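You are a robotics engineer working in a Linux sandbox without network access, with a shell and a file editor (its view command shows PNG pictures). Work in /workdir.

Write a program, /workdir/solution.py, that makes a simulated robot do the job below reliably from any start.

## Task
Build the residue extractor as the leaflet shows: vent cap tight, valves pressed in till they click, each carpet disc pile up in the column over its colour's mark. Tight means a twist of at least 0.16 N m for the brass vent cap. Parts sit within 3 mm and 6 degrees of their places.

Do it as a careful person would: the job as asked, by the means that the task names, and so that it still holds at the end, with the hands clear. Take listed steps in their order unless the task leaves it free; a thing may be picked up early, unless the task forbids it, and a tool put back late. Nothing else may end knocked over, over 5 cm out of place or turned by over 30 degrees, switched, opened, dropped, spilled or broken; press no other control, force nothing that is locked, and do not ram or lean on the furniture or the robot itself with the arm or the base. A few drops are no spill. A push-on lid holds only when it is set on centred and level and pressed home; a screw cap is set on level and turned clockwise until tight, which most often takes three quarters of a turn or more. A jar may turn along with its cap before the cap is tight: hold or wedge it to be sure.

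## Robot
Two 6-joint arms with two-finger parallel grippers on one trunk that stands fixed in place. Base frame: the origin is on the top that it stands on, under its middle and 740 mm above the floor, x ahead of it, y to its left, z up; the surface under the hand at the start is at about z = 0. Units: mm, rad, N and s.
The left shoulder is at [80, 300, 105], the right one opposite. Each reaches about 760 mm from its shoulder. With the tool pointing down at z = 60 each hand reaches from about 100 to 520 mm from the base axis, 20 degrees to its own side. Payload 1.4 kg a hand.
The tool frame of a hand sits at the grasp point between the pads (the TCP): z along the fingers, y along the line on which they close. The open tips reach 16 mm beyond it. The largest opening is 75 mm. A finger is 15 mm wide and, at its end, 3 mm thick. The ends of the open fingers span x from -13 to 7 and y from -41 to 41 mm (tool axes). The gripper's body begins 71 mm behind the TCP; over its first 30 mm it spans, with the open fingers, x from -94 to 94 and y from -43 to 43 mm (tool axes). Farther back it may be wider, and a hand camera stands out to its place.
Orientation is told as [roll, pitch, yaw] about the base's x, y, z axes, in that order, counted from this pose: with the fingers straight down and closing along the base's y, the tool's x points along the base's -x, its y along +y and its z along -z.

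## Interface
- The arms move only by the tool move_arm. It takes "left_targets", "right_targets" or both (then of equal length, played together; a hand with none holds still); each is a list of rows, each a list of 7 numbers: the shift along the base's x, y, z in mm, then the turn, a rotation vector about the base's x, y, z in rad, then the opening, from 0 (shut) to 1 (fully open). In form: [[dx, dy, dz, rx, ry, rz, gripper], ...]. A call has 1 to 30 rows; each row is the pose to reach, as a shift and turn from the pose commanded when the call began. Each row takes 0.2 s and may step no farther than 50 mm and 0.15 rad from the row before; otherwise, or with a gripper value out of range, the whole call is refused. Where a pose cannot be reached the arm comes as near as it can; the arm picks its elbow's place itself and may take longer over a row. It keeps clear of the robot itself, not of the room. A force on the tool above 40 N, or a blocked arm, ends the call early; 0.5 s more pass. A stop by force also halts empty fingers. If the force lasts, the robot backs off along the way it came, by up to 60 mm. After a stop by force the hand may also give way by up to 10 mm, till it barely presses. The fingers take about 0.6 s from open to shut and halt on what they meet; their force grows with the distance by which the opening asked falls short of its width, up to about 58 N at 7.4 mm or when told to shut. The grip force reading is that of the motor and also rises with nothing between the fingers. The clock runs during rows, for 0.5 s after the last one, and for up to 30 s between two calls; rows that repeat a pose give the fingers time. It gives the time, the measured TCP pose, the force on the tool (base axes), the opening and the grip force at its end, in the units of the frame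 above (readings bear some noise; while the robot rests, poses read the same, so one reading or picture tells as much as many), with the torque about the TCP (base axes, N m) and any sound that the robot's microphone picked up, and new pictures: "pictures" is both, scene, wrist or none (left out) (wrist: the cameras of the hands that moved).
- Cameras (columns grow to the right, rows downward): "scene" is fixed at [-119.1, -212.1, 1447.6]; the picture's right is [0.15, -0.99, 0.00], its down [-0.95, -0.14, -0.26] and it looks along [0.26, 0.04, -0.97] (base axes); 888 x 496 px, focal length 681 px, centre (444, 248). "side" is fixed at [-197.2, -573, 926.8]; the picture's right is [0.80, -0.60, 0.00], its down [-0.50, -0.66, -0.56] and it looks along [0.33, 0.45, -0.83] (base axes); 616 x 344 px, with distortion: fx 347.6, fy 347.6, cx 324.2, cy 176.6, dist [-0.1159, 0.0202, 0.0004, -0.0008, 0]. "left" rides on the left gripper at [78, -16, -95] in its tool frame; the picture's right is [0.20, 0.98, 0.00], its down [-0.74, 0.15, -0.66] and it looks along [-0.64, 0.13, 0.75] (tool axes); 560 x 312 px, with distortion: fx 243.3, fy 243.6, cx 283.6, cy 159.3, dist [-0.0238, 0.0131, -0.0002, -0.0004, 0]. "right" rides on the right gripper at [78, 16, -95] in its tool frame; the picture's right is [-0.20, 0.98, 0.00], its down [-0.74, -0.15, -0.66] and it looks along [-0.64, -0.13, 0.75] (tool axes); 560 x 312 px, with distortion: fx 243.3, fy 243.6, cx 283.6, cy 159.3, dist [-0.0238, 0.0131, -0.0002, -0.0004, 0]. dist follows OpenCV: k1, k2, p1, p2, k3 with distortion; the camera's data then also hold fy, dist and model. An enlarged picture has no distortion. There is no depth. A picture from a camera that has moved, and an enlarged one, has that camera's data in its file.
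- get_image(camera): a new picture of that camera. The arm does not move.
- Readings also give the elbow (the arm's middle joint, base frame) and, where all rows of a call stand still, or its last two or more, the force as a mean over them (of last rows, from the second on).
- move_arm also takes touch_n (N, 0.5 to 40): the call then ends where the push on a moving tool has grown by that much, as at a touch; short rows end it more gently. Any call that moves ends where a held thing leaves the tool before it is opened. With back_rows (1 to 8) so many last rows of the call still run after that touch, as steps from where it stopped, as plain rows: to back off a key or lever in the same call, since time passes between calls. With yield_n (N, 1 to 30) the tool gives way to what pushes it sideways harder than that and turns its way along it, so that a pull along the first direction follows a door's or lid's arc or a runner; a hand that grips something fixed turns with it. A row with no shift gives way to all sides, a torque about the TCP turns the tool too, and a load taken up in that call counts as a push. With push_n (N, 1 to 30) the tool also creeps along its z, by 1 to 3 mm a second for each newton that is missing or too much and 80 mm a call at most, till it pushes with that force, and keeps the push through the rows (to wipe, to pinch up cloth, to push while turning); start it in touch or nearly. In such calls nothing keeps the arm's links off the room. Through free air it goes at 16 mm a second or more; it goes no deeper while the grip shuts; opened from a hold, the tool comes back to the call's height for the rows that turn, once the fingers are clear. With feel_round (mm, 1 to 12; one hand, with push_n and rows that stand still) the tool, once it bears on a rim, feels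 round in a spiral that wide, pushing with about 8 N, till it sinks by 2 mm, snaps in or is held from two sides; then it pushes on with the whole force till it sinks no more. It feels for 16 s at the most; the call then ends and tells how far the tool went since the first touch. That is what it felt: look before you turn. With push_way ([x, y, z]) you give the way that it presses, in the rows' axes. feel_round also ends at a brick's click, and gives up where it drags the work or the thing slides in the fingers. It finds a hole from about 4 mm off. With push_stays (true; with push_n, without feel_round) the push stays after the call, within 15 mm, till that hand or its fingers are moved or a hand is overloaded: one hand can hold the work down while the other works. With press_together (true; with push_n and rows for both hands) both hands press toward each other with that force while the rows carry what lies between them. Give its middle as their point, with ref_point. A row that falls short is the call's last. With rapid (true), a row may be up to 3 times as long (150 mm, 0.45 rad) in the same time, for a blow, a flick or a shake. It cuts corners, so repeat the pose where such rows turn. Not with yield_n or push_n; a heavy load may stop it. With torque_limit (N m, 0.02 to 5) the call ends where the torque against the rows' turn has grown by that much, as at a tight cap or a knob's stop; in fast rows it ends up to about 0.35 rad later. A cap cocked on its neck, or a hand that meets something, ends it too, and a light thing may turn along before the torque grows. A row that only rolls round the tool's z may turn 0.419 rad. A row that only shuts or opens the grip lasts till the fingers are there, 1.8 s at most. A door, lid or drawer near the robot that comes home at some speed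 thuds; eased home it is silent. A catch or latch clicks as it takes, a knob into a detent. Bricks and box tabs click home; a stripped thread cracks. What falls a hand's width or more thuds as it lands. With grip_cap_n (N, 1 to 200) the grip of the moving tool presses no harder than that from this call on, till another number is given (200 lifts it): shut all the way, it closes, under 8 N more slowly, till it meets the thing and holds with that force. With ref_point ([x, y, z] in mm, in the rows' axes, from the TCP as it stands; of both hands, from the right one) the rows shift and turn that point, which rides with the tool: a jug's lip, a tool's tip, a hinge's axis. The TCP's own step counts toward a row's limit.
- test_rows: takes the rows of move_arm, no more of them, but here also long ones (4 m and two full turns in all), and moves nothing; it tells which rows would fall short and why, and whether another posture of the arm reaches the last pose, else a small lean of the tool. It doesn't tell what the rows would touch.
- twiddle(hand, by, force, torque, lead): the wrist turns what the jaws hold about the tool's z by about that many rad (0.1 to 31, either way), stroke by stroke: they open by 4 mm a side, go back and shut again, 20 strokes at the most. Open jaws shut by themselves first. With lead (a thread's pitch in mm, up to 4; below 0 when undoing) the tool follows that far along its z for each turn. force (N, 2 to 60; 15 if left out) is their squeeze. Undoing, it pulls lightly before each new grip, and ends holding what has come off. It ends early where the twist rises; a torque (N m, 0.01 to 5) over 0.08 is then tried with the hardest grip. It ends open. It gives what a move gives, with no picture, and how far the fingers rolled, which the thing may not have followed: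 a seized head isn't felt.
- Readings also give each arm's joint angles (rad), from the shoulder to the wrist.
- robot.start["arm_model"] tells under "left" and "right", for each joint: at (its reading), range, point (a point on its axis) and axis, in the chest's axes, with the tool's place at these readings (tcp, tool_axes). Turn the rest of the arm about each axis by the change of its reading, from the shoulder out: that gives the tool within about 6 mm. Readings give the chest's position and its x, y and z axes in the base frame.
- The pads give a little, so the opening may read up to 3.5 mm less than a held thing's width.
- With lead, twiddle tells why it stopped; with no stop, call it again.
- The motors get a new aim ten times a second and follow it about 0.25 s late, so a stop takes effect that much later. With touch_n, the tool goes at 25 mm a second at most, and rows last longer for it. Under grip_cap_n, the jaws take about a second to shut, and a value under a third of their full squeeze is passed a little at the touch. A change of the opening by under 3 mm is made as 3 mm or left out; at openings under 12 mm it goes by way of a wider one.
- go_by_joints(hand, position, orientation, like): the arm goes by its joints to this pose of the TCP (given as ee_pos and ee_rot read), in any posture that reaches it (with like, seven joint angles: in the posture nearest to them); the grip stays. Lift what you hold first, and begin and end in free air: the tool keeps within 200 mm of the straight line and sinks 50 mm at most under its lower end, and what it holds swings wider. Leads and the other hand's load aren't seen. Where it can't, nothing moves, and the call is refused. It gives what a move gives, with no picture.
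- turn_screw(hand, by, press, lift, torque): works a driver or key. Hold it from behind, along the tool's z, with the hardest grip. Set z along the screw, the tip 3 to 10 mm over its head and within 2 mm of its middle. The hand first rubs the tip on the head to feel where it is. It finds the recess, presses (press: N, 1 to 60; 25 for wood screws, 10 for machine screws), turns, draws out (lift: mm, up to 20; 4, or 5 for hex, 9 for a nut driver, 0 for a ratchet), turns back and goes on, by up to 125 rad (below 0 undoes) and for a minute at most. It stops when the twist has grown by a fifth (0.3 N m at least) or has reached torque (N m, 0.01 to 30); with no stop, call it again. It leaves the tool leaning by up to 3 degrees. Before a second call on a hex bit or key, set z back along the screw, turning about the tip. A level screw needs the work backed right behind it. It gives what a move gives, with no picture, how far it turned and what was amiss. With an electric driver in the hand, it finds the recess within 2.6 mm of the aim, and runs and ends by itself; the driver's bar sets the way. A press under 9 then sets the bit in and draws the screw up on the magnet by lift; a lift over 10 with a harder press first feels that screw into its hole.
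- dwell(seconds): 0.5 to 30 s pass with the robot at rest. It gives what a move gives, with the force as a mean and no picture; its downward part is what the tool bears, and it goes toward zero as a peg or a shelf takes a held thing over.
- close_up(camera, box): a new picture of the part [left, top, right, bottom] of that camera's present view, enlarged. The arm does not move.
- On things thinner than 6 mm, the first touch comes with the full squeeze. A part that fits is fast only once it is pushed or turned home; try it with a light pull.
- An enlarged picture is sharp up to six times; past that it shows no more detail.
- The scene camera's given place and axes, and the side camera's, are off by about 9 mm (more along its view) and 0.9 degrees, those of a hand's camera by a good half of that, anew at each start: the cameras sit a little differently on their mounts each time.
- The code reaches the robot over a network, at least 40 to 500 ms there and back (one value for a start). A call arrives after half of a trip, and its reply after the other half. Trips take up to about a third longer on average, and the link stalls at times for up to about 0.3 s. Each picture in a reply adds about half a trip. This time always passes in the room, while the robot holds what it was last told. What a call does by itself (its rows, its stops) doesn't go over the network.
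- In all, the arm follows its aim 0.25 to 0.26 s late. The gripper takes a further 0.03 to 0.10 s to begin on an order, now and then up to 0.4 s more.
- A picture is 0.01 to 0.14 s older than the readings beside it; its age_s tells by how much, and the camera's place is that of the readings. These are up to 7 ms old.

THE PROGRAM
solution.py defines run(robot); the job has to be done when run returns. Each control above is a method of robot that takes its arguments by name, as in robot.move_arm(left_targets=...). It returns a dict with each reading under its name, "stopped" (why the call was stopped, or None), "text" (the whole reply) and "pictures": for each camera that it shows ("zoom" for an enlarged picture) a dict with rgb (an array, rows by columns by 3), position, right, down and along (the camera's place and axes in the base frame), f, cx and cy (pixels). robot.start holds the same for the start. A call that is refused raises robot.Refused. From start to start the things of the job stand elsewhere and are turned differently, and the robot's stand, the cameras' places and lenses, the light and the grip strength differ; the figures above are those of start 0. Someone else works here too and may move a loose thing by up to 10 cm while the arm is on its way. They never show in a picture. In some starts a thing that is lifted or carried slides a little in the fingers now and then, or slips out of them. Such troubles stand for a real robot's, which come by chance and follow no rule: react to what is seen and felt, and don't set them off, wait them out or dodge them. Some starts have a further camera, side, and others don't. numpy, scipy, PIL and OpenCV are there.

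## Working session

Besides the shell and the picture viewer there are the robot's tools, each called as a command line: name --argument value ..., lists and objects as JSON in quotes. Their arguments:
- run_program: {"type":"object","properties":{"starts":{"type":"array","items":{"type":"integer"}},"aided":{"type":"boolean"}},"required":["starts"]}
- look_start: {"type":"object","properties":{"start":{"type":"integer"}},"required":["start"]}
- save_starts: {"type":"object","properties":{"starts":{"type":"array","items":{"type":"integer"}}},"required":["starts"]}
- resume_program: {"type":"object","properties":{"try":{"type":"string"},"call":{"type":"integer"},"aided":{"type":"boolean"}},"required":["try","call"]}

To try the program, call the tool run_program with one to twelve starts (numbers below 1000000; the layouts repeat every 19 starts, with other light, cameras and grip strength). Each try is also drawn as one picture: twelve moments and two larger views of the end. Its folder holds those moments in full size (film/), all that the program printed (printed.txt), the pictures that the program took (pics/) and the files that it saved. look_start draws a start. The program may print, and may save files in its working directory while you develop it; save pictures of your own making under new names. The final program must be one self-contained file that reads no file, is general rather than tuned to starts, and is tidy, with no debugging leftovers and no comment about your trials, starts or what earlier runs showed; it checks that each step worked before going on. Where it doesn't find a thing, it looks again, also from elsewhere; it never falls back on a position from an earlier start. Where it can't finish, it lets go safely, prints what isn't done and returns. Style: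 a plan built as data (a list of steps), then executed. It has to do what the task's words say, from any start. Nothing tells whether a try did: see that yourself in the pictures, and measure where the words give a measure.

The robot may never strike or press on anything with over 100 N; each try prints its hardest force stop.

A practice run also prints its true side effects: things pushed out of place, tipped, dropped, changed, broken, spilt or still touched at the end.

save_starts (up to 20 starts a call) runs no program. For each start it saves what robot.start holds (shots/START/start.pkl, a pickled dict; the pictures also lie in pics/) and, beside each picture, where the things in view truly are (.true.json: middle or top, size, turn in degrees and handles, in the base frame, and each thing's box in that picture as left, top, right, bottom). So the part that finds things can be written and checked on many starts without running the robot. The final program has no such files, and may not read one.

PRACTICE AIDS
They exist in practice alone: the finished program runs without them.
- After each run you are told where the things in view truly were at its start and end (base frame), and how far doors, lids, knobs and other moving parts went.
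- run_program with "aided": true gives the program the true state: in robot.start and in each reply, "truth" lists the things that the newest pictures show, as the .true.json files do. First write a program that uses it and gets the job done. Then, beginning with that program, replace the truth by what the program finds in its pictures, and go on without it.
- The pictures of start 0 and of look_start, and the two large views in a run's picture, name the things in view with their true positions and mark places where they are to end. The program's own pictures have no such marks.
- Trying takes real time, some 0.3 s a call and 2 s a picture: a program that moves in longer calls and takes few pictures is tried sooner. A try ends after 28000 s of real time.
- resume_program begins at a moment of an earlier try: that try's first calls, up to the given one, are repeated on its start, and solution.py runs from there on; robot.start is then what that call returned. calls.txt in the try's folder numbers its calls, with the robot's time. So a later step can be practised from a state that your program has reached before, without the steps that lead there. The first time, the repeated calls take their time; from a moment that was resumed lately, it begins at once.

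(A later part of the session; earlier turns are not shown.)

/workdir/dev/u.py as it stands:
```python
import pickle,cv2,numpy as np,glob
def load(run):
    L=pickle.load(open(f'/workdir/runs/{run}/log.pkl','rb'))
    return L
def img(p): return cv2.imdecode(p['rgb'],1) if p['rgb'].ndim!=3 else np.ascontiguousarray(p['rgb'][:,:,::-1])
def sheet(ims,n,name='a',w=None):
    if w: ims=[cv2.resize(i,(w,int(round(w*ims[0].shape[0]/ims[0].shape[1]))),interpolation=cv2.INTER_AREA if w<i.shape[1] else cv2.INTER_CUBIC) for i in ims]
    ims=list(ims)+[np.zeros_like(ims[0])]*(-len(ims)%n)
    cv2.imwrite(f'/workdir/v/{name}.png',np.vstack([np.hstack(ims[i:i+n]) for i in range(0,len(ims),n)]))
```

```bash
cd /workdir/src; cat p10_scout.py p6_search.py
```

```text
# ----------------------------------------------------------- finding the things

STOCK = {"base": 1, "leaflet": 1, "rack": 1, "lid": 1, "plate": 1, "strip": 1,
         "cap": 1, "valve": 4, "column": 4, "disc": 4, "vial": 4}
SURE_MERIT = 0.48


def around(point):
    """Points over a place, which a camera has to see to look at it."""
    return point + np.array([(0, 0, 25), (14, 0, 10), (-14, 0, 10), (0, 14, 10), (0, -14, 10)])


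@dataclass
class Sighting:
    """A resting pose with its sigmas, and the fit that began there (seen: in the camera's frame)."""
    merit: float
    kind: str
    start: np.ndarray
    sigmas: list
    camera: Node
    seen: np.ndarray
    fit: Fit

    @property
    def pose(self):
        return self.camera.pose @ self.seen


class Scout:
    """Searches the table, first with the fixed cameras and then with those of the hands."""

    def __init__(self, cell):
        self.cell, self.leads, self.lost, self.looks = cell, [], [], np.zeros(len(SPOTS))
        self.unsettled = True

    def missing(self, small=None):
        return [kind for kind, count in STOCK.items()
                if len(self.cell.all_of(kind)) < count and small in (None, kind in RESTING_TILTS)]

    def is_taken(self, shape, pose):
        """Whether a shape at this pose would stand inside something else."""
        balls = carry_balls(pose, shape.balls)
        balls[:, :3] = (balls[:, :3] + carry(pose, shape.middle)) / 2
        return Solids.join([STAND] + [thing.solids for thing in self.cell.things]).clearance(balls) < -1.5

    def footing(self, kind, pose, eye):
        """A resting pose, raised onto any flat thing that lies under it, and its sigmas."""
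        shape = SHAPES[kind]
        if kind not in RESTING_TILTS:
            return pose, [5, 5, 0.15, 0.002, 0.002, 0.05]
        centre = carry(pose, shape.middle)
        flats = Solids.join([thing.solids for thing in self.cell.all_of("plate", "strip", "foot")])
        probe = np.array([[*centre[:2], 1.0, 0]])
        if flats.clearance(probe + [0, 0, 3, 0]) < 0:
            pose = shifted(pose, (eye - centre) * SLAB / (eye - centre)[2])
        if flats.clearance(probe) < (14 if abs(pose[2, 2]) > 0.9 else shape.radius):
            return pose, [4, 4, 3.5, 0.22, 0.22, 0.15]
        return pose, [4, 4, 0.25, 0.015, 0.015, 0.1]

    def sightings(self, view, kinds, spots):
        """What shows of these kinds of things near the spots."""
        blockers, found = self.cell.blockers(view, slack=10.0), []
        pixels, depths = view.project(spots + UP * 15)
        spots = spots[view.inside(pixels, -10) & (depths > 50) & (depths < view.focal / 0.3)]
        clear = spots[~blockers.hide(spots + UP * 24, view.eye)]
        for kind in kinds if len(clear) else ():
            shape, tried = SHAPES[kind], []
            near = busy_spots(view, clear, kind) if kind in RESTING_TILTS else spots
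            for pose in likely_poses(view, kind, near) if len(near) else ():
                pose, sigmas = self.footing(kind, pose, view.eye)
                if (len(tried) >= 12 or any(np.abs(carry(pose - past, np.eye(3) * 20)).max() < 4 for past in tried)
                        or self.is_taken(shape, pose) or not has_its_colours(view, shape, pose, blockers)):
                    continue
                tried.append(pose)
                prior = np.diag(np.square(np.add(sigmas, [0, 0, 0.04 * shape.radius, 0.01, 0.01, 0])))
                fit = fit_shape(view, shape, pose, prior, blockers, 1 if kind in RESTING_TILTS else 3)
                whole = Trace(view, shape, fit.pose, NOTHING, cropped=False)
                merit = fit.merit * min(1.0, 0.3 + fit.count / max(len(whole), 40))
                if merit > 0.33 and has_its_colours(view, shape, fit.pose, blockers):
                    seen = inverse(view.camera.pose) @ fit.pose
                    found.append(Sighting(merit, kind, pose, sigmas, view.camera, seen, fit))
        return found

    def adopt(self, sightings, least=SURE_MERIT):
        """Takes the best sightings for what is missing, and keeps the weaker ones as leads."""
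        cell, adopted = self.cell, []
        for sighting in sorted(sightings, key=lambda s: (s.kind in ("strip", "vial"), -s.merit)):
            kind, shape = sighting.kind, SHAPES[sighting.kind]
            if self.is_taken(shape, sighting.pose) or self.is_taken(shape, sighting.start):
                continue
            if sighting.merit < least or kind not in self.missing():
                self.leads.append((sighting.merit, kind, carry(sighting.pose, shape.middle)))
                continue
            sigmas = [30, 30, *sighting.sigmas[2:]]
            thing = next((thing for thing in self.lost if thing.kind == kind), None)
            if thing:
                self.lost.remove(thing)
                thing.put(sighting.start, sigmas)
            else:
                thing = Thing(cell.filter, kind, sighting.start, sigmas)
            fit = replace(sighting.fit, twist=twist_between(thing.pose, sighting.pose, thing.centre))
            cell.filter.absorb(thing, sighting.camera, shape, fit)
            thing.sights = [sighting.camera.pose[:3, 3] - thing.centre]
            cell.things.append(thing)
            adopted.append(thing)
        return adopted

    def forget(self, thing):
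        """Gives up where a thing was thought to be; the search for it begins there."""
        self.cell.things.remove(thing)
        self.lost.append(thing)
        thing.misses, thing.pile, self.unsettled = 0, None, True
        self.looks[norm(SPOTS[:, :2] - thing.centre[:2], axis=1) < 130] = 0

    def doubt(self, point, reach):
        """Marks the loose things around a mishap for another look."""
        self.unsettled = True
        for thing in self.cell.all_of(*HOLDS):
            if not thing.parent and norm(thing.points[:, :2] - point[:2], axis=1).min() < reach:
                thing.sights = thing.sights[-1:]

    def overview(self, view):
        """Looks for the large things in a view, and for how far the bare table goes."""
        cell = self.cell
        cell.take_bearings(view)
        self.adopt(self.sightings(view, self.missing(small=False), SPOTS), 0.42)
        if np.trace(cell.filter.relation(cell.things[0], view.camera, view.eye)[1][3:, 3:]) < 0.025 ** 2:
            cell.room.widen(bare_table(view, cell.blockers(view, slack=15.0)))

    def sweep(self, name, wanted=True):
        """Searches the wanted spots that a camera has in sight, tile by tile."""
        cell, view = self.cell, self.cell.picture(name)
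        self.overview(view)
        kinds, found = self.missing(small=True), []
        pixels, depths = view.project(SPOTS + UP * 20)
        todo = np.flatnonzero(wanted & view.inside(pixels, 8) & (depths > 60) & (depths < view.focal / 0.3))
        todo = todo[~cell.blockers(view, slack=20.0).hide(SPOTS[todo] + UP * 24, view.eye)]
        while kinds and len(todo):
            first = todo[np.argmin(pixels[todo] @ [0.3, 1])]
            scale = view.focal / depths[first]
            tile = view.size / np.clip(1.5 / scale, 1, 5)
            margin = min(36 * scale, tile[1] / 4)
            band = todo[np.abs(pixels[todo, 1] - pixels[first, 1] - tile[1] / 2 + margin) <= tile[1] / 2 - margin + 1]
            corner = np.array([max(pixels[band, 0].min(), pixels[first, 0] - tile[0] + 2 * margin), pixels[first, 1]])
            corner = np.clip(corner - margin, 0, view.size - tile)
            inner = (np.clip(np.abs(pixels[todo] - corner - tile / 2) - tile / 2 + margin - 1, 0, None) == 0)
            inner |= np.abs(pixels[todo] - view.size / 2) > view.size / 2 - margin
            done = (inner & (np.abs(pixels[todo] - corner - tile / 2) < tile / 2)).all(1) | (todo == first)
            found += self.sightings(cell.picture(name, np.r_[corner, corner + tile]), kinds, SPOTS[todo[done]])
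            self.looks[todo[done]] += 1
            todo = todo[~done]
        self.adopt(found)

    def confirm(self, name, thing, least=0.42):
        """Checks a thing in an enlarged picture; if it isn't there, searches the place afresh."""
        cell = self.cell
        view = cell.zoom(name, thing.points, 14)
        seen = cell.observe(view, thing, least if thing.kind in HOLDS else 0.0)
        if seen and (not thing.small or has_its_colours(view, thing.shape, thing.pose, cell.blockers(view, [thing]))):
            self.note_pile(view, thing)
            return
        thing.misses += 1
        if thing.kind in HOLDS or thing.misses > 1:
            self.forget(thing)
            if thing.small:
                self.examine(name, thing.centre)
            else:
                self.overview(cell.picture(name))

    def examine(self, name, point, reach=35.0):
        """Takes a close look at one place for any small part that is missing."""
        view = self.cell.zoom(name, np.array([point * [1, 1, 0], point * [1, 1, 0] + UP * 50]), reach)
        spots = SPOTS[norm(SPOTS[:, :2] - point[:2], axis=1) < reach]
        for thing in self.adopt(self.sightings(view, self.missing(small=True), spots), 0.42):
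            self.note_pile(view, thing)
        self.leads = [lead for lead in self.leads if norm(lead[2][:2] - point[:2]) > 25]

    def note_pile(self, view, thing):
        if thing.kind == "disc":
            top, flank, _ = patch_colours(view, thing.shape, thing.pose, self.cell.blockers(view, [thing]))
            thing.pile = next((pile for pile in (top, thing.pile, flank) if pile is not None), None)

    def inspect(self, hand):
        """Checks whatever is still in doubt and lies in good sight of a hand's camera."""
        cell, view = self.cell, self.cell.picture(hand.name)
        cell.find_fingers(hand, view)
        if not cell.take_bearings(view):
            return
        for thing in sorted(cell.things, key=lambda thing: norm(thing.centre - view.eye)):
            sight = view.eye - thing.centre
            news = all(angle_between(sight, past) > 0.3 or norm(past) > 560 for past in thing.sights)
            if (news and not thing.confirmed and thing.kind != "foot" and norm(sight) < min(520, 1.8 * sight[2])
                    and cell.share_in_sight(view, thing) > 0.85):
                self.confirm(hand.name, thing)

    def recheck(self, hand, thing):
        """Looks whether a part that a hand hovers over, and its neighbours, are still in place."""
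        cell, view, place = self.cell, self.cell.picture(hand.name), thing.centre
        seen = cell.take_bearings(view)
        self.confirm(hand.name, thing, SURE_MERIT)
        for other in cell.all_of(*HOLDS):
            if (other not in (thing, *seen) and not other.parent and norm(other.centre - place) < 170
                    and cell.share_in_sight(view, other) > 0.9 and not cell.observe(view, other)):
                self.confirm(hand.name, other)
        if thing not in cell.things:
            self.sweep(hand.name, norm(SPOTS - place, axis=1) < 130)

    def read_marks(self):
        """The names of the colours that are marked on the base, station by station."""
        cell, sights = self.cell, []
        for _ in range(4):
            base = cell.all_of("base")[0]
            marks = carry(base.pose, [(x, -53, DECK) for x in STATIONS])
            hand = self.visit(marks.mean(0), sights)
            view = cell.zoom(hand.name if hand else "scene", marks, 30)
            cell.observe(view, base)
            colours = patch_colours(view, base.shape, base.pose, cell.blockers(view, [base]))[:4]
            names = name_piles(colours)
            if sum(colour is not None and tint_of(colour) == name for colour, name in zip(colours, names)) >= 3:
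                return names
            sights.append(view.eye - marks.mean(0))
        raise Trouble("the colour marks could not be read")

    def visit(self, point, sights=()):
        """Brings the nearer hand that can see a point from a new side to it, and returns that hand."""
        def preference(joints, ways):
            return from_above(joints, ways) + sum(3.0 * (ways @ unit(sight) > 0.92) for sight in sights)

        for hand in sorted(self.cell.hands, key=lambda hand: norm(arm_root(hand.side) - point)):
            self.cell.park(self.cell.other(hand))
            if self.cell.face(hand, around(point), preference):
                self.inspect(hand)
                return hand
        return None

    def survey(self):
        """Finds all the things, and calibrates the arms and cameras by looking at them."""
        cell = self.cell
        for name in cell.fixed:
            self.overview(cell.lenses[name])
        for swivels in ((0.9, 1.3), (-0.3, -0.25)):
            if self.missing():
                for hand, swivel in zip(cell.hands, swivels):
                    cell.park(hand, swivel)
                self.sweep("scene", self.looks == 0)
        for hand, swivel in itertools.product(cell.hands, (0, -0.7, 0.3)):
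            if {"base", "leaflet"} & set(self.missing()):
                cell.park(cell.other(hand))
                cell.travel(hand, np.array([hand.side * swivel, -0.55, 1.75, 1.45, 0, 0]), ceiling=PARTS_HEIGHT)
                self.overview(cell.picture(hand.name))
        if "base" in self.missing():
            raise Trouble("the extractor's base was not found")
        middle = cell.all_of("base")[0].centre
        for hand in cell.hands:
            cell.park(cell.other(hand))
            for roll in (0.0, -0.9, 0.9):
                if cell.face(hand, around(middle),
                             lambda joints, ways: from_above(joints, ways) + np.abs(joints[:, 5] - roll)):
                    self.inspect(hand)
            cell.find_fingers(hand, cell.zoom(hand.name, carry(hand.pose, [[0, 45, 15], [0, -45, 15], [0, 0, -20]])))
        self.complete()

    def complete(self, visits=20):
        """Goes on looking till every part is found and confirmed."""
        cell, visited = self.cell, []
        for _ in range(visits):
            wanted = set(self.missing()) & {"base", *HOLDS}
            places = [(thing.centre, thing.sights) for thing in cell.all_of(*HOLDS) if not thing.confirmed]
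            places += [(point, ()) for _, kind, point in sorted(self.leads, key=lambda lead: -lead[0])
                       if kind in wanted][:1]
            places = [place for place in places if sum(norm(place[0] - past) < 30 for past in visited) < 2]
            if not places and not wanted:
                break
            point, sights = places[0] if places else (self.least_searched(), ())
            visited.append(point)
            hand = self.visit(point, sights)
            for _, kind, lead in self.leads if hand else ():
                if kind in self.missing(small=True) and norm(lead - point) < 60:
                    self.examine(hand.name, lead)
                    break
            if hand and set(self.missing()) & {"base", *HOLDS}:
                self.sweep(hand.name, norm(SPOTS - point, axis=1) < 260)
            self.leads = [lead for lead in self.leads if norm(lead[2] - point) > 30]
            self.looks[norm(SPOTS - point, axis=1) < 100] += 1
        self.unsettled = False

    def least_searched(self):
        """The place among the known things around which the least has been searched."""
        known = np.array([thing.centre for thing in self.cell.all_of("base", *HOLDS) + self.lost])
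        apart = norm(SPOTS[:, None, :2] - known[:, :2], axis=2).min(1)
        free = Solids.join([STAND] + [thing.solids for thing in self.cell.all_of("base", "leaflet")])
        worth = 0.15 ** self.looks * np.exp(-(apart / 170) ** 2) * (free.heights(SPOTS + UP * 5).max(0).min(0) > 5)
        near = norm(SPOTS[::3, None] - SPOTS, axis=2) < 70
        return SPOTS[::3][np.argmax(worth[::3] * (near @ worth))] + UP * 15
# --------------------------------------------------------- searching a picture

RESTING_TILTS = {"valve": (90, 0, 180), "column": (0, 82, 180), "vial": (0, 90),
                 "disc": (0, 180, 90), "cap": (0, 180, 90)}
COLOURFUL = ("valve", "disc", "cap")
SPOTS = np.array([(x, y, 0.0) for x in range(-20, 800, 20) for y in range(-940, 760, 20)
                  if math.hypot(x - 60, abs(y) - 300) < 720])


def resting(kind, tilt, yaw=0.0):
    """The pose of a part that rests on the table with its middle over the origin."""
    shape, pose = SHAPES[kind], turn(2, yaw) @ turn(1, math.radians(tilt))
    x, y, _ = carry(pose, shape.middle)
    return shifted(pose, (-x, -y, -carry(pose, shape.wires[:, :3])[:, 2].min()))


def overhead(view, spots, height, grain):
    """The view as if its camera looked straight down: a shift on the table is one in it."""
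    low, high = spots[:, :2].min(0), spots[:, :2].max(0)
    size = ((high - low) / grain).astype(int) + 1
    flat = np.mgrid[:size[0], :size[1]].T * grain * [1, -1] + [low[0], high[1]]
    pixels, depths = view.project(np.dstack([flat, np.full(flat.shape[:2], height)]))
    source = cv2.GaussianBlur(view.image, (0, 0), 0.4 * grain * view.scale(spots.mean(0)))
    centre = (view.eye[:2] - flat[0, 0]) * [1, -1] / grain + 0.5
    top = View({"rgb": sample(source, pixels), "f": (view.eye[2] - height) / grain, "cx": centre[0], "cy": centre[1]},
               SimpleNamespace(pose=frame(view.eye, np.diag([1.0, -1.0, -1.0]))))
    top.level(1)[1][~view.inside(pixels) | (depths < 20)] = 0
    return top


def busy_spots(view, spots, kind):
    """Those of the spots near which the picture has edges and, if the part has them, colours."""
    image, ways, _ = view.level(2)
    sign = norm(ways, axis=2) > 0.5
    if kind in COLOURFUL:
        balanced = image / view.camera.white + 1
        sign &= np.ptp(balanced, axis=2) > 0.17 * balanced.max(2)
    size = 2 * int(8 * view.scale(spots.mean(0))) + 1
    share = cv2.blur(sign.astype(np.float32), (size, size))
    return spots[sample(share, view.project(spots + UP * 10)[0][None] / 2)[0] > 0.02]


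def likely_poses(view, kind, spots):
    """Resting poses near the spots, those first at which the part's edges match best."""
    shape, found = SHAPES[kind], []
    grain, border = float(np.clip(shape.radius / 28, 0.9, 4)), shape.radius * 1.6 + 25
    for tilt in RESTING_TILTS.get(kind, (0,)):
        height = carry(resting(kind, tilt), shape.middle)[2]
        top = overhead(view, np.vstack([spots - border, spots + border]), height, grain)
        reach = float(np.clip(1.3 * grain * (view.eye[2] - height) / height, 20, 40 * grain))
        circle = np.pi if kind in ("rack", "lid", "plate", "strip") else 2 * np.pi
        upright = kind in RESTING_TILTS and tilt % 180 == 0
        yaws = np.linspace(0, circle, 1 if upright else int(circle * shape.radius / grain / 4), endpoint=False)
        rests = [resting(kind, tilt, yaw) for yaw in yaws if kind != "leaflet" or math.cos(yaw) > 0.2]
        blocks = (spots - spots.min(0)) // (2 * reach)
        for block in np.unique(blocks, axis=0):
            near = spots[(blocks == block).all(1)]
            place, steps = (near.min(0) + near.max(0)) / 2, int((np.ptp(near, axis=0).max() / 2 + 14) / grain)
            maps = []
            for rest in rests:
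                trace = Trace(top, shape, shifted(rest, place), NOTHING, 3.0, 50, cropped=False)
                scores = shift_scores(top.level(1)[1], trace.pixels, trace.normals, steps)
                maps.append(scores * min(1, len(trace) / 25))
            for value, x, y in peaks(np.max(maps, axis=0), 3, 6):
                rest = rests[int(np.argmax([scores[y, x] for scores in maps]))]
                found.append((value, shifted(rest, place + np.array([x - steps, steps - y, 0]) * grain)))
    return [pose for value, pose in sorted(found, key=lambda item: -item[0]) if value > 0.2]


def chroma(colour):
    return np.asarray(colour, float) / np.mean(colour)


def tint_of(colour):
    """The name of a colour that is given relative to the table around it."""
    name = min(TINTS, key=lambda name: norm(chroma(colour) - chroma(TINTS[name])))
    if name == "grey":
        return "white" if colour.mean() > 1.08 else "dark" if colour.mean() < 0.75 else "grey"
    return name


def name_piles(colours):
    """Shares the names of the pile colours out among some colours, of which some may be None."""
    def mismatch(names):
        return sum(norm(chroma(colour) - chroma(TINTS[name])) ** 2
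                   for colour, name in zip(colours, names) if colour is not None)

    return min(itertools.permutations(PILES, len(colours)), key=mismatch)


def colours_at(view, points, blockers):
    """The colours of those of the points that the view can see."""
    pixels, depths = view.project(points)
    seen = view.inside(pixels) & (depths > 20) & ~blockers.hide(points, view.eye)
    return sample(view.smooth, pixels[None])[0][seen] + 1.0


def table_white(view, blockers):
    """The colour cast of a camera, from the greyest spots of the table ahead."""
    colours = colours_at(view, SPOTS[norm(SPOTS - [300, 0, 0], axis=1) < 420], blockers)
    colours = np.vstack([np.ones(3), colours / colours.mean(1, keepdims=True)])
    return np.median(colours[np.argsort(colours.std(1))[:len(colours) * 2 // 3 + 1]], axis=0)


def bare_table(view, blockers):
    """The spots at which a view shows the grey or blue top of the bench, rather than a wall."""
    grid = np.mgrid[-200:780:20, -960:980:20, 0:1][..., 0].T.astype(float)
    pixels, depths = view.project(grid)
    colours = (sample(view.smooth, pixels) + 1) / view.camera.white
    seen = view.inside(pixels) & (depths > 50)
    seen[seen] = ~blockers.hide(grid[seen], view.eye)
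    level = colours.mean(2)
    tints = colours / level[..., None]
    grey = (norm(tints - 1, axis=2) < 0.06) & (level > 0.45 * np.percentile(np.r_[level[seen], 0], 75))
    table = seen & (grey | (tints[..., 2] - tints[..., 0] > 0.3))
    return grid[cv2.erode(table.astype(np.uint8), np.ones((3, 3), np.uint8), borderValue=0) > 0]


def patch_colours(view, shape, pose, blockers):
    """The colour of each patch of a shape; None where too little of it shows."""
    blockers = Solids.join([blockers, shape.solids.moved(pose).grown(-0.5)])
    angles = np.arange(0, 2 * np.pi, 0.15)
    around = np.c_[np.cos(angles), np.sin(angles), 0 * angles] * (shape.radius + 12)
    table = colours_at(view, around + carry(pose, shape.middle) * [1, 1, 0], blockers)
    light = view.camera.white * (np.median(table.mean(1)) if len(table) > 4 else np.median(view.smooth[::8, ::8]))
    found = []
    for spots, _ in shape.patches:
        points, normals = carry(pose, spots[:, :3]), spots[:, 3:] @ pose[:3, :3].T
        facing = normals @ unit(view.eye - points.mean(0)) > 0.4
        colours = colours_at(view, points[facing], blockers) if facing.any() else []
        found.append(np.median(colours, axis=0) / light if len(colours) >= 8 else None)
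    return found


def has_its_colours(view, shape, pose, blockers):
    colours = patch_colours(view, shape, pose, blockers)
    right = [tint_of(colour) in tints for colour, (_, tints) in zip(colours, shape.patches) if colour is not None]
    return any(right) and all(right)
```

```bash
cd /workdir/dev; cat d1.py t50.py; cat build.py ed.py sh.py
```

```text
import pickle,cv2,numpy as np,glob,time,json,os,traceback,functools
import S
from S import *
from u import sheet
cv2.setNumThreads(1)
np.set_printoptions(suppress=True,linewidth=200,precision=2)
TAP=None
def fmt(x):
    if isinstance(x,(float,np.floating)): return f'{x:.2f}'
    if isinstance(x,S.Thing): return f'{x.kind}@{x.centre.round().astype(int).tolist()}'.replace(' ','')
    if isinstance(x,S.Hand): return x.name
    if isinstance(x,np.ndarray): return str(x.round(2)) if x.size<=7 else (f'T{x[:3,3].round(1)}z{x[:3,2].round(2)}' if x.shape==(4,4) else f'<{x.shape}>')
    if isinstance(x,(list,tuple)): return '['+' '.join(map(fmt,x[:8]))+']'
    if isinstance(x,(str,int,bool,type(None),np.bool_,np.integer)): return str(x)
    return '<'+type(x).__name__+'>'
def say(*a):
    s=' '.join(map(fmt,a))
    if TAP: print(f'[{TAP.n} {TAP.t:.0f}s]',s,file=TAP.out)
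    else: print(s)
S.say=say
def draw(v,items,scale=1,im=None):
    if im is None: im=cv2.resize(np.ascontiguousarray(v.image[:,:,::-1]),None,fx=scale,fy=scale,interpolation=cv2.INTER_CUBIC)
    for it in items:
        sh,T=it[:2]; col=it[2] if len(it)>2 else (0,0,255); bl=it[3] if len(it)>3 else NOTHING
        for p in Trace(v,sh,T,bl,4/scale**.5,2000).pixels: cv2.circle(im,tuple(np.round(((p+.5)*scale-.5)*16).astype(int)),7,col,-1,cv2.LINE_AA,4)
    return im
def label(im,s,y=16,col=(0,255,255)):
    cv2.putText(im,s,(4,y),0,.5,(0,0,0),3); cv2.putText(im,s,(4,y),0,.5,col,1); return im
def truthpose(t):
    n=t['name'].split()[-1]; c=np.array(t['centre']); R=turn(2,np.radians(t['yaw']))
    if n=='valve' or t['tilt']: R=R@turn(1,np.radians(t['tilt']))
    return n,frame(c)@R@frame([0,0,-t['size'][2]/2])
def truth_of(layout): return json.load(open(f'/workdir/shots/{layout%19}/pics/000_scene.true.json'))['things']
class Tap:
    def __init__(s,robot):
        global TAP; TAP=s; s.r=robot; s.start=robot.start; s.Refused=robot.Refused; s.n=0; s.k=0; s.t=0; s.log=[]; s.truth=robot.start.get('truth')
        for d in ('dbg','snap'): os.makedirs(d,exist_ok=True)
        s.out=open('out.txt','w',buffering=1); s.t0=time.time()
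    def __getattr__(s,m):
        def f(**k):
            r=getattr(s.r,m)(**k); s.n+=1; s.t=r.get('time_s',s.t); s.last=r; s.log.append((m,k,{a:b for a,b in r.items() if a!='pictures'}))
            if r.get('truth'): s.truth=r['truth']
            ex=[l for l in r['text'].split('\n') if not l.startswith(('left','right','time_s','chest','head pan'))] if m not in('close_up','get_image') else []
            if r['stopped'] or ex: say('  !',m,r['stopped'],ex)
            return r
        return f
    def dump(s): say('cpu',time.process_time(),'wall',time.time()-s.t0); pickle.dump(s.log,open('log.pkl','wb'))
S.View.__getstate__=lambda s:{k:v for k,v in s.__dict__.items() if k not in('image','smooth','levels','dbg')}
S.Cell.__getstate__=lambda s:{k:v for k,v in s.__dict__.items() if k!='robot'}
_pic=S.Cell.picture
def picture(self,name,box=None):
    v=_pic(self,name,box)
    if TAP:
        if not hasattr(TAP,'keep'): cv2.imwrite(f'dbg/{TAP.n:04d}.jpg',v.image[:,:,::-1])
        TAP.k+=1; pickle.dump((self,name,TAP.k),open(f'snap/{TAP.n:04d}.pkl','wb')); v.n=TAP.n; v.name=name
    return v
S.Cell.picture=picture
def rundir(run): return glob.glob(f'/workdir/runs/{run}*')[0]
def snap(run,n):
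    d=rundir(run); c,name,k=pickle.load(open(f'{d}/snap/{n:04d}.pkl','rb')); f=sorted((f for f in glob.glob(f'{d}/pics/*.png') if '/000_' not in f),key=lambda f:int(f.split('/')[-1].split('_')[0]))[k-1]
    p=json.load(open(f[:-3]+'json')); p['rgb']=cv2.imread(f)[:,:,::-1]; v=View(p,c.lenses[name].camera); v.name=name; return c,v
def overlay(view,shape,pose,blockers,text,good):
    if not TAP or not hasattr(view,'n'): return
    if not hasattr(view,'dbg'): view.dbg=None; view.lab=0
    view.dbg=draw(view,[(shape,pose,(0,0,255) if good else (255,0,0),blockers)],728/view.size[0],view.dbg); view.lab+=1
    label(view.dbg,f'{view.n} {text}',16*view.lab); cv2.imwrite(f'dbg/{view.n:04d}.jpg',view.dbg)
_fit=S.Cell.fit; _obs=S.Cell.observe; FITS=[]; STAT=[]
def fit(self,view,thing,*a,**k):
    f=_fit(self,view,thing,*a,**k); FITS.append(f); return f
def observe(self,view,thing,*a,**k):
    FITS.clear(); bl=self.blockers(view,[thing]); cam=view.camera.pose; r=_obs(self,view,thing,*a,**k); n=FITS[0]; w=FITS[-1]; f=w if r and r==w.merit and r!=n.merit else n
    STAT.append((thing.kind,r,f is not n,n.surprise,view.focal,getattr(view,'name','')))
    if f.count:
        overlay(view,thing.shape,view.camera.pose@inverse(cam)@f.pose,bl,f'{thing.kind} {f.merit:.2f} s{f.surprise:.0f}',r>0)
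        say('      fit' if r else '      NOFIT',getattr(view,'name',''),thing.kind,f'm {n.merit:.2f}/{w.merit:.2f}{" WIDE" if f is not n else ""} n {f.count} sur {f.surprise:.0f} {1/f.grain:.1f}px',(f.twist*[1,1,1,57.3,57.3,57.3]).round(1))
    return r
S.Cell.fit=fit; S.Cell.observe=observe
def traced(cls,*names,indent='  ',result=False):
    for name in names:
        def wrap(fn,name=name):
            @functools.wraps(fn)
            def g(self,*a,**k):
                if not result: say(indent+name,*a,*k.values())
                r=fn(self,*a,**k)
                if result: say(indent+name,*a,'->',r)
                return r
            return g
        setattr(cls,name,wrap(getattr(cls,name)))
_s=S.Scout.sightings
def sightings(self,view,kinds,spots):
    f=_s(self,view,kinds,spots)
    for x in sorted(f,key=lambda x:-x.merit)[:8]: overlay(view,SHAPES[x.kind],x.pose,NOTHING,f'{x.kind}? {x.merit:.2f}',x.merit>.48)
    if f: say('    sightings',*[f'{x.kind}{x.merit:.2f}@{carry(x.pose,SHAPES[x.kind].middle)[:2].round().astype(int).tolist()}'.replace(' ','') for x in sorted(f,key=lambda x:-x.merit)[:6]])
    return f
S.Scout.sightings=sightings
traced(S.Scout,'sweep','confirm','examine','inspect','visit'); traced(S.Cell,'face',result=True)
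def compare(c,layout):
    for tt in truth_of(layout):
        k,p=truthpose(tt); t=min(c.all_of(k),key=lambda t:norm(t.centre-tt['centre']),default=None)
        if t is None: say('  MISSING',tt['name'],tt['centre']); continue
        e=t.centre-tt['centre']; a=np.degrees(angle_between(t.pose[:3,2],p[:3,2]))
        say('  BAD' if norm(e)>6 or a>8 else '  ok ',tt['name'],tt['centre'],tt['tilt'],'err',e.round(1),a,'conf',t.confirmed,tint_of(t.pile) if t.pile is not None else '')
def start_number(): return int(os.getcwd().split('start')[-1].split('_')[0])

_ab=S.Filter.absorb
def absorb(self,node,camera,shape,fit,slack=1.):
    if slack>1: say('      group',len(shape.members),f'm {fit.merit:.2f} n {fit.count} sur {fit.surprise:.0f}',(fit.twist*[1,1,1,57.3,57.3,57.3]).round(1))
    return _ab(self,node,camera,shape,fit,slack)
S.Filter.absorb=absorb
traced(S.Scout,'forget')
from d1 import *
import d1,sys
from multiprocessing import Pool
def load(d):
    lay=int(d.split('start')[1])%19
    if os.path.exists(d+'/scout.pkl'):
        s=pickle.load(open(d+'/scout.pkl','rb')); c=s.cell; s.unsettled=False
        T=truth_of(lay); c.things=[t for t in c.things if t.kind not in('rack','lid','vial','column','disc')]
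        for tt in T:
            k,p=truthpose(tt)
            if k=='valve': continue
            if k in RESTING_TILTS and tt['tilt']>60: p=shifted(resting(k,min(RESTING_TILTS[k],key=lambda x:abs(x-tt['tilt'])),np.radians(tt['yaw'])),np.array(tt['centre'])*[1,1,0])
            t=Thing(c.filter,k,p,[1]*3+[.01]*3); c.things.append(t)
            if k=='disc': t.pile=np.array(TINTS[tt['name'].split()[0]])
        return s
    return pickle.load(open(sorted(glob.glob(d+'/cp/*.pkl'))[0],'rb')).scout
def setq(h,q): h.wrist.joints=h.wrist.reading_for(q); h.wrist.correct(np.zeros(30))
def dry(s,name):
    c=s.cell; F=Fitter(s); out=[]; t0=time.process_time(); n=0
    def pick(tr):
        setq(c.other(tr.hand),c.parking(c.other(tr.hand))); F.tr=tr
        out.append(f'{tr.thing.kind[:3]}{tr.hand.name[0].upper()}{"" if tr.final else "~"}{math.degrees(tr.grip.lean):.0f}:{tr.take.cost:.1f}+{tr.put.cost:.1f}')
    def end(h,st): setq(h,solve_joints(h.side,st.above))
    def set_down(h,st): F.tr.thing.put(st.part,[1]*6); F.tr.thing.put(*settled(F.tr.thing)); end(h,st)
    def insert(h,seat,st): t=F.tr.thing; t.put(F.entry(seat,3 if seat.push else np.mean(seat.depths)),[1]*6,F.supports(seat)[-1]); F.filled[seat]=t; end(h,st)
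    def reach(h,t,g,st): out.append(f'[{h.name[0].upper()}{math.degrees(g.lean):.0f}:{st.cost:.1f}]'); end(h,st); raise StopIteration
    F.porter.pick=pick; F.porter.set_down=set_down; F.insert=insert; F.porter.reach=reach; s.complete=lambda:0
    bs=F.best_stroke
    def best(cap): r=bs(cap); out.append(f'stroke{len(r[2])}'); return r
    F.best_stroke=best; bad=0
    for st in make_plan(PILES):
        for i in range(7):
            if st.is_done(F): break
            try: st.skill(F,st.seat); n+=1
            except StopIteration:
                F.fastened.add(st.seat); t=F.filled[st.seat]; t.put(F.entry(st.seat,11),[1]*6,t.parent)
            except Trouble as e:
                out.append(f'\n   !!{st.title}: {e} {[fmt(t) for t in F.candidates(st.seat)]}\n'); bad=1
                if st.skill is Fitter.install:
                    t=(F.candidates(st.seat) or [Thing(c.filter,st.seat.kind,np.eye(4),[1]*6)])[0]; t.put(F.entry(st.seat,11 if st.seat.push else np.mean(st.seat.depths)),[1]*6,F.supports(st.seat)[-1]); F.filled[st.seat]=t
                else: F.fastened.add(st.seat)
        else: out.append('\n !!LOOP\n')
    return f'{name} trips {n} cpu {time.process_time()-t0:.0f} '+' '.join(out)
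def job(d):
    try: return dry(load(d),d.split('/')[-1]+f' L{int(d.split("start")[1])%19}')
    except Exception: return d+traceback.format_exc()[-700:]
if __name__=='__main__':
    for r in Pool(2).imap(job,[d for a in sys.argv[1:] for d in sorted(glob.glob(f'/workdir/runs/{a}*'))]): print(r,flush=True)
import glob,sys
def source(): return '\n\n'.join(open(f).read() for f in sorted(glob.glob('/workdir/src/p*.py'),key=lambda f:int(f.split('/p')[-1].split('_')[0])))
if __name__=='__main__':
    open('/workdir/dev/S.py','w').write(source())
    if len(sys.argv)>1: open('/workdir/solution.py','w').write(source())
def sub(f,a,b,n=1):
    f='/workdir/src/'+f if not f.startswith('/') else f
    s=open(f).read(); assert s.count(a)>=1,(f,a); open(f,'w').write(s.replace(a,b,n))
import sys,cv2,glob
from u import sheet
n=int(sys.argv[1]); ims=[]
for a in sys.argv[2:]:
    if '_' in a: run=glob.glob(f'/workdir/runs/{a}*')[0]; continue
    f=glob.glob(f'{run}/dbg/{int(a):04d}.jpg') or glob.glob(f'{run}/pics/{int(a):03d}_*.png'); ims.append(cv2.resize(cv2.imread(f[0]),(728,406)))
sheet(ims,n,'a',w=min(728,1800//n))
```

```bash
cd /workdir; for d in runs/018_start*; do echo == $d; tail -25 $d/out.txt | cut -c1-160 | grep -v "  ok " | tail -6; ls $d/cp; done; cat solution.py
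```

```text
== runs/018_start211
[168 305s]       fit right base m 0.57/0.58 n 355 sur 1 0.9px [ 0.  -0.4  0.2  0.   0.1  0. ]
[168 305s]       fit right leaflet m 0.79/0.89 WIDE n 150 sur 1 0.7px [-1.8  1.4  3.9  0.1 -0.9  0.1]
[169 305s]       fit right base m 0.63/0.71 WIDE n 402 sur 0 1.8px [-1.4 -0.4 -1.1 -0.1  0.6 -0.1]
[169 305s]   read_marks -> [blue yellow red green]
[169 305s] ===== set the vent cap on cpu 68.30
[169 305s] cpu 68.30 wall 547.98
0169.pkl
== runs/018_start213
[146 236s]       fit right lid m 0.52/0.58 n 90 sur 0 0.6px [ 0.1 -0.1  0.2 -0.  -0.   0. ]
[146 236s]       fit right leaflet m 0.75/0.84 WIDE n 180 sur 3 0.8px [-1.7  3.8  3.3  0.5 -1.   2. ]
[147 236s]       fit right base m 0.60/0.63 n 408 sur 11 1.7px [-1.3 -1.2 -1.1 -0.1  0.4 -0. ]
[147 236s]   read_marks -> [blue yellow red green]
[147 236s] ===== set the vent cap on cpu 62.66
[147 236s] cpu 62.66 wall 471.94
0147.pkl
== runs/018_start214
[86 150s]       fit right base m 0.67/0.68 n 316 sur 1 1.1px [-0.6  0.   0.3  0.   0.1 -0. ]
[86 150s]       fit right plate m 0.70/0.71 n 128 sur 1 0.6px [-0.9  0.4  0.5  0.1  0.1  0. ]
[87 150s]       fit right base m 0.74/0.74 n 505 sur 1 2.2px [-0.1  0.1 -0.  -0.   0.1 -0. ]
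[87 150s]   read_marks -> [blue yellow red green]
[87 150s] ===== set the vent cap on cpu 33.63
[87 150s] cpu 33.63 wall 299.17
0087.pkl
== runs/018_start216
[188 316s]   examine right [210.82 219.98  16.25]
[189 316s]     sightings disc0.46@[205,214] disc0.42@[206,230]
[190 316s]       fit right base m 0.61/0.64 n 417 sur 5 3.2px [-0.2 -0.4  1.   0.1  0.1  0. ]
[190 316s]   read_marks -> [blue yellow red green]
[190 316s] ===== set the vent cap on cpu 74.33
[190 316s] cpu 74.33 wall 568.23
0190.pkl
== runs/018_start219
[213 318s]   confirm right column@[364,-48,33]
[214 318s]       fit right column m 0.55/0.56 n 503 sur 3 4.5px [-0.9 -0.   0.9 -0.1 -0.1  0. ]
[215 318s]       fit right base m 0.59/0.59 n 433 sur 3 2.0px [ 0.3 -0.1 -0.4  0.1  0.1 -0.2]
[215 318s]   read_marks -> [blue yellow red green]
[215 318s] ===== set the vent cap on cpu 116.30
[215 318s] cpu 116.30 wall 665.83
0215.pkl
== runs/018_start220
[162 222s]       fit right rack m 0.59/0.62 n 333 sur 4 0.8px [-1.1  0.1 -0.   0.2  0.1 -0.3]
[162 222s]       fit right lid m 0.50/0.50 n 128 sur 1 0.6px [-0.5 -0.3 -0.3  0.   0.   0. ]
[163 222s]       fit right base m 0.68/0.71 n 399 sur 5 1.7px [ 0.2 -0.4  0.3  0.1  0.3 -0.2]
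[163 222s]   read_marks -> [blue yellow red green]
[163 222s] ===== set the vent cap on cpu 64.56
[163 222s] cpu 64.56 wall 485.32
0163.pkl
== runs/018_start221
[161 268s]       fit right rack m 0.53/0.54 n 194 sur 0 0.7px [ 0.1 -0.3 -0.3 -0.   0.1 -0. ]
[161 268s]       fit right lid m 0.43/0.45 n 166 sur 0 0.8px [ 0.2  0.4 -0.  -0.  -0.   0.1]
[162 268s]       fit right base m 0.61/0.63 n 583 sur 6 3.0px [ 0.3  0.7 -0.5 -0.1  0.1 -0. ]
[162 268s]   read_marks -> [blue yellow red green]
[162 268s] ===== set the vent cap on cpu 76.61
[162 268s] cpu 76.61 wall 525.14
0162.pkl
== runs/018_start222
[98 148s]       fit right lid m 0.62/0.64 n 128 sur 2 0.7px [-0.6 -0.  -0.7  0.1  0.1 -0.2]
[98 148s]       fit right strip m 0.66/0.67 n 159 sur 3 0.8px [-0.9  0.3 -0.5  0.1  0.  -0.6]
[99 148s]       fit right base m 0.62/0.65 n 396 sur 6 3.2px [-0.5  0.4  0.9  0.1 -0.  -0.2]
[99 148s]   read_marks -> [blue yellow red green]
[99 148s] ===== set the vent cap on cpu 36.49
[99 148s] cpu 36.49 wall 307.83
0099.pkl
== runs/018_start224
[146 244s]       fit right plate m 0.56/0.61 n 157 sur 11 0.8px [-0.6  2.3  1.9  0.1  0.1 -0.2]
[146 244s]       fit right foot m 0.89/0.96 WIDE n 49 sur 1 1.5px [ 0.1 -0.1 -3.  -0.5  0.3 -0.2]
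[147 244s]       fit right base m 0.59/0.60 n 398 sur 2 2.2px [ 0.4 -0.1 -1.2  0.   0.3 -0.1]
[147 244s]   read_marks -> [blue yellow red green]
[147 244s] ===== set the vent cap on cpu 51.75
[147 244s] cpu 51.75 wall 443.58
0147.pkl
== runs/018_start225
[135 221s]       fit right leaflet m 0.94/0.95 n 206 sur 3 1.0px [ 0.2  1.   0.8  0.1 -0.  -0.1]
[135 221s]       fit right foot m 0.84/0.97 WIDE n 48 sur 1 1.4px [ 2.7  0.3 -0.8  0.4  0.4  0.5]
[136 221s]       fit right base m 0.55/0.59 n 499 sur 6 2.0px [-0.9 -0.9 -2.2 -0.1  0.5 -0.1]
[136 221s]   read_marks -> [blue yellow red green]
[136 221s] ===== set the vent cap on cpu 49.06
[136 221s] cpu 49.06 wall 419.97
0136.pkl
== runs/018_start226
[183 300s]       fit right strip m 0.69/0.70 n 100 sur 1 0.5px [-0.3 -0.5  0.4 -0.   0.   0.1]
[183 300s]       fit right leaflet m 0.91/0.93 n 244 sur 3 1.0px [-0.4  0.7  0.6 -0.2 -0.1  0.6]
[184 300s]       fit right base m 0.59/0.61 n 387 sur 2 1.7px [ 0.3 -0.1 -0.5 -0.   0.   0.1]
[184 300s]   read_marks -> [blue yellow red green]
[184 300s] ===== set the vent cap on cpu 58.22
[184 300s] cpu 58.22 wall 542.54
0184.pkl
== runs/018_start227
[140 208s]       fit right rack m 0.50/0.55 n 147 sur 3 0.7px [ 1.5 -1.   0.6  0.1 -0.  -0.4]
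[140 208s]       fit right plate m 0.51/0.61 WIDE n 141 sur 2 0.8px [ 3.9  2.8  2.  -0.   0.4 -1.7]
[141 208s]       fit right base m 0.70/0.71 n 401 sur 3 2.2px [-0.7  0.  -1.1  0.2  0.4 -0.1]
[141 208s]   read_marks -> [blue yellow red green]
[141 208s] ===== set the vent cap on cpu 56.29
[141 208s] cpu 56.29 wall 433.57
0141.pkl
import sys; sys.path.insert(0,'/workdir/dev')
import d2
d2.STOP=lambda job:True
def run(robot): d2.go(robot,finish=False)
```

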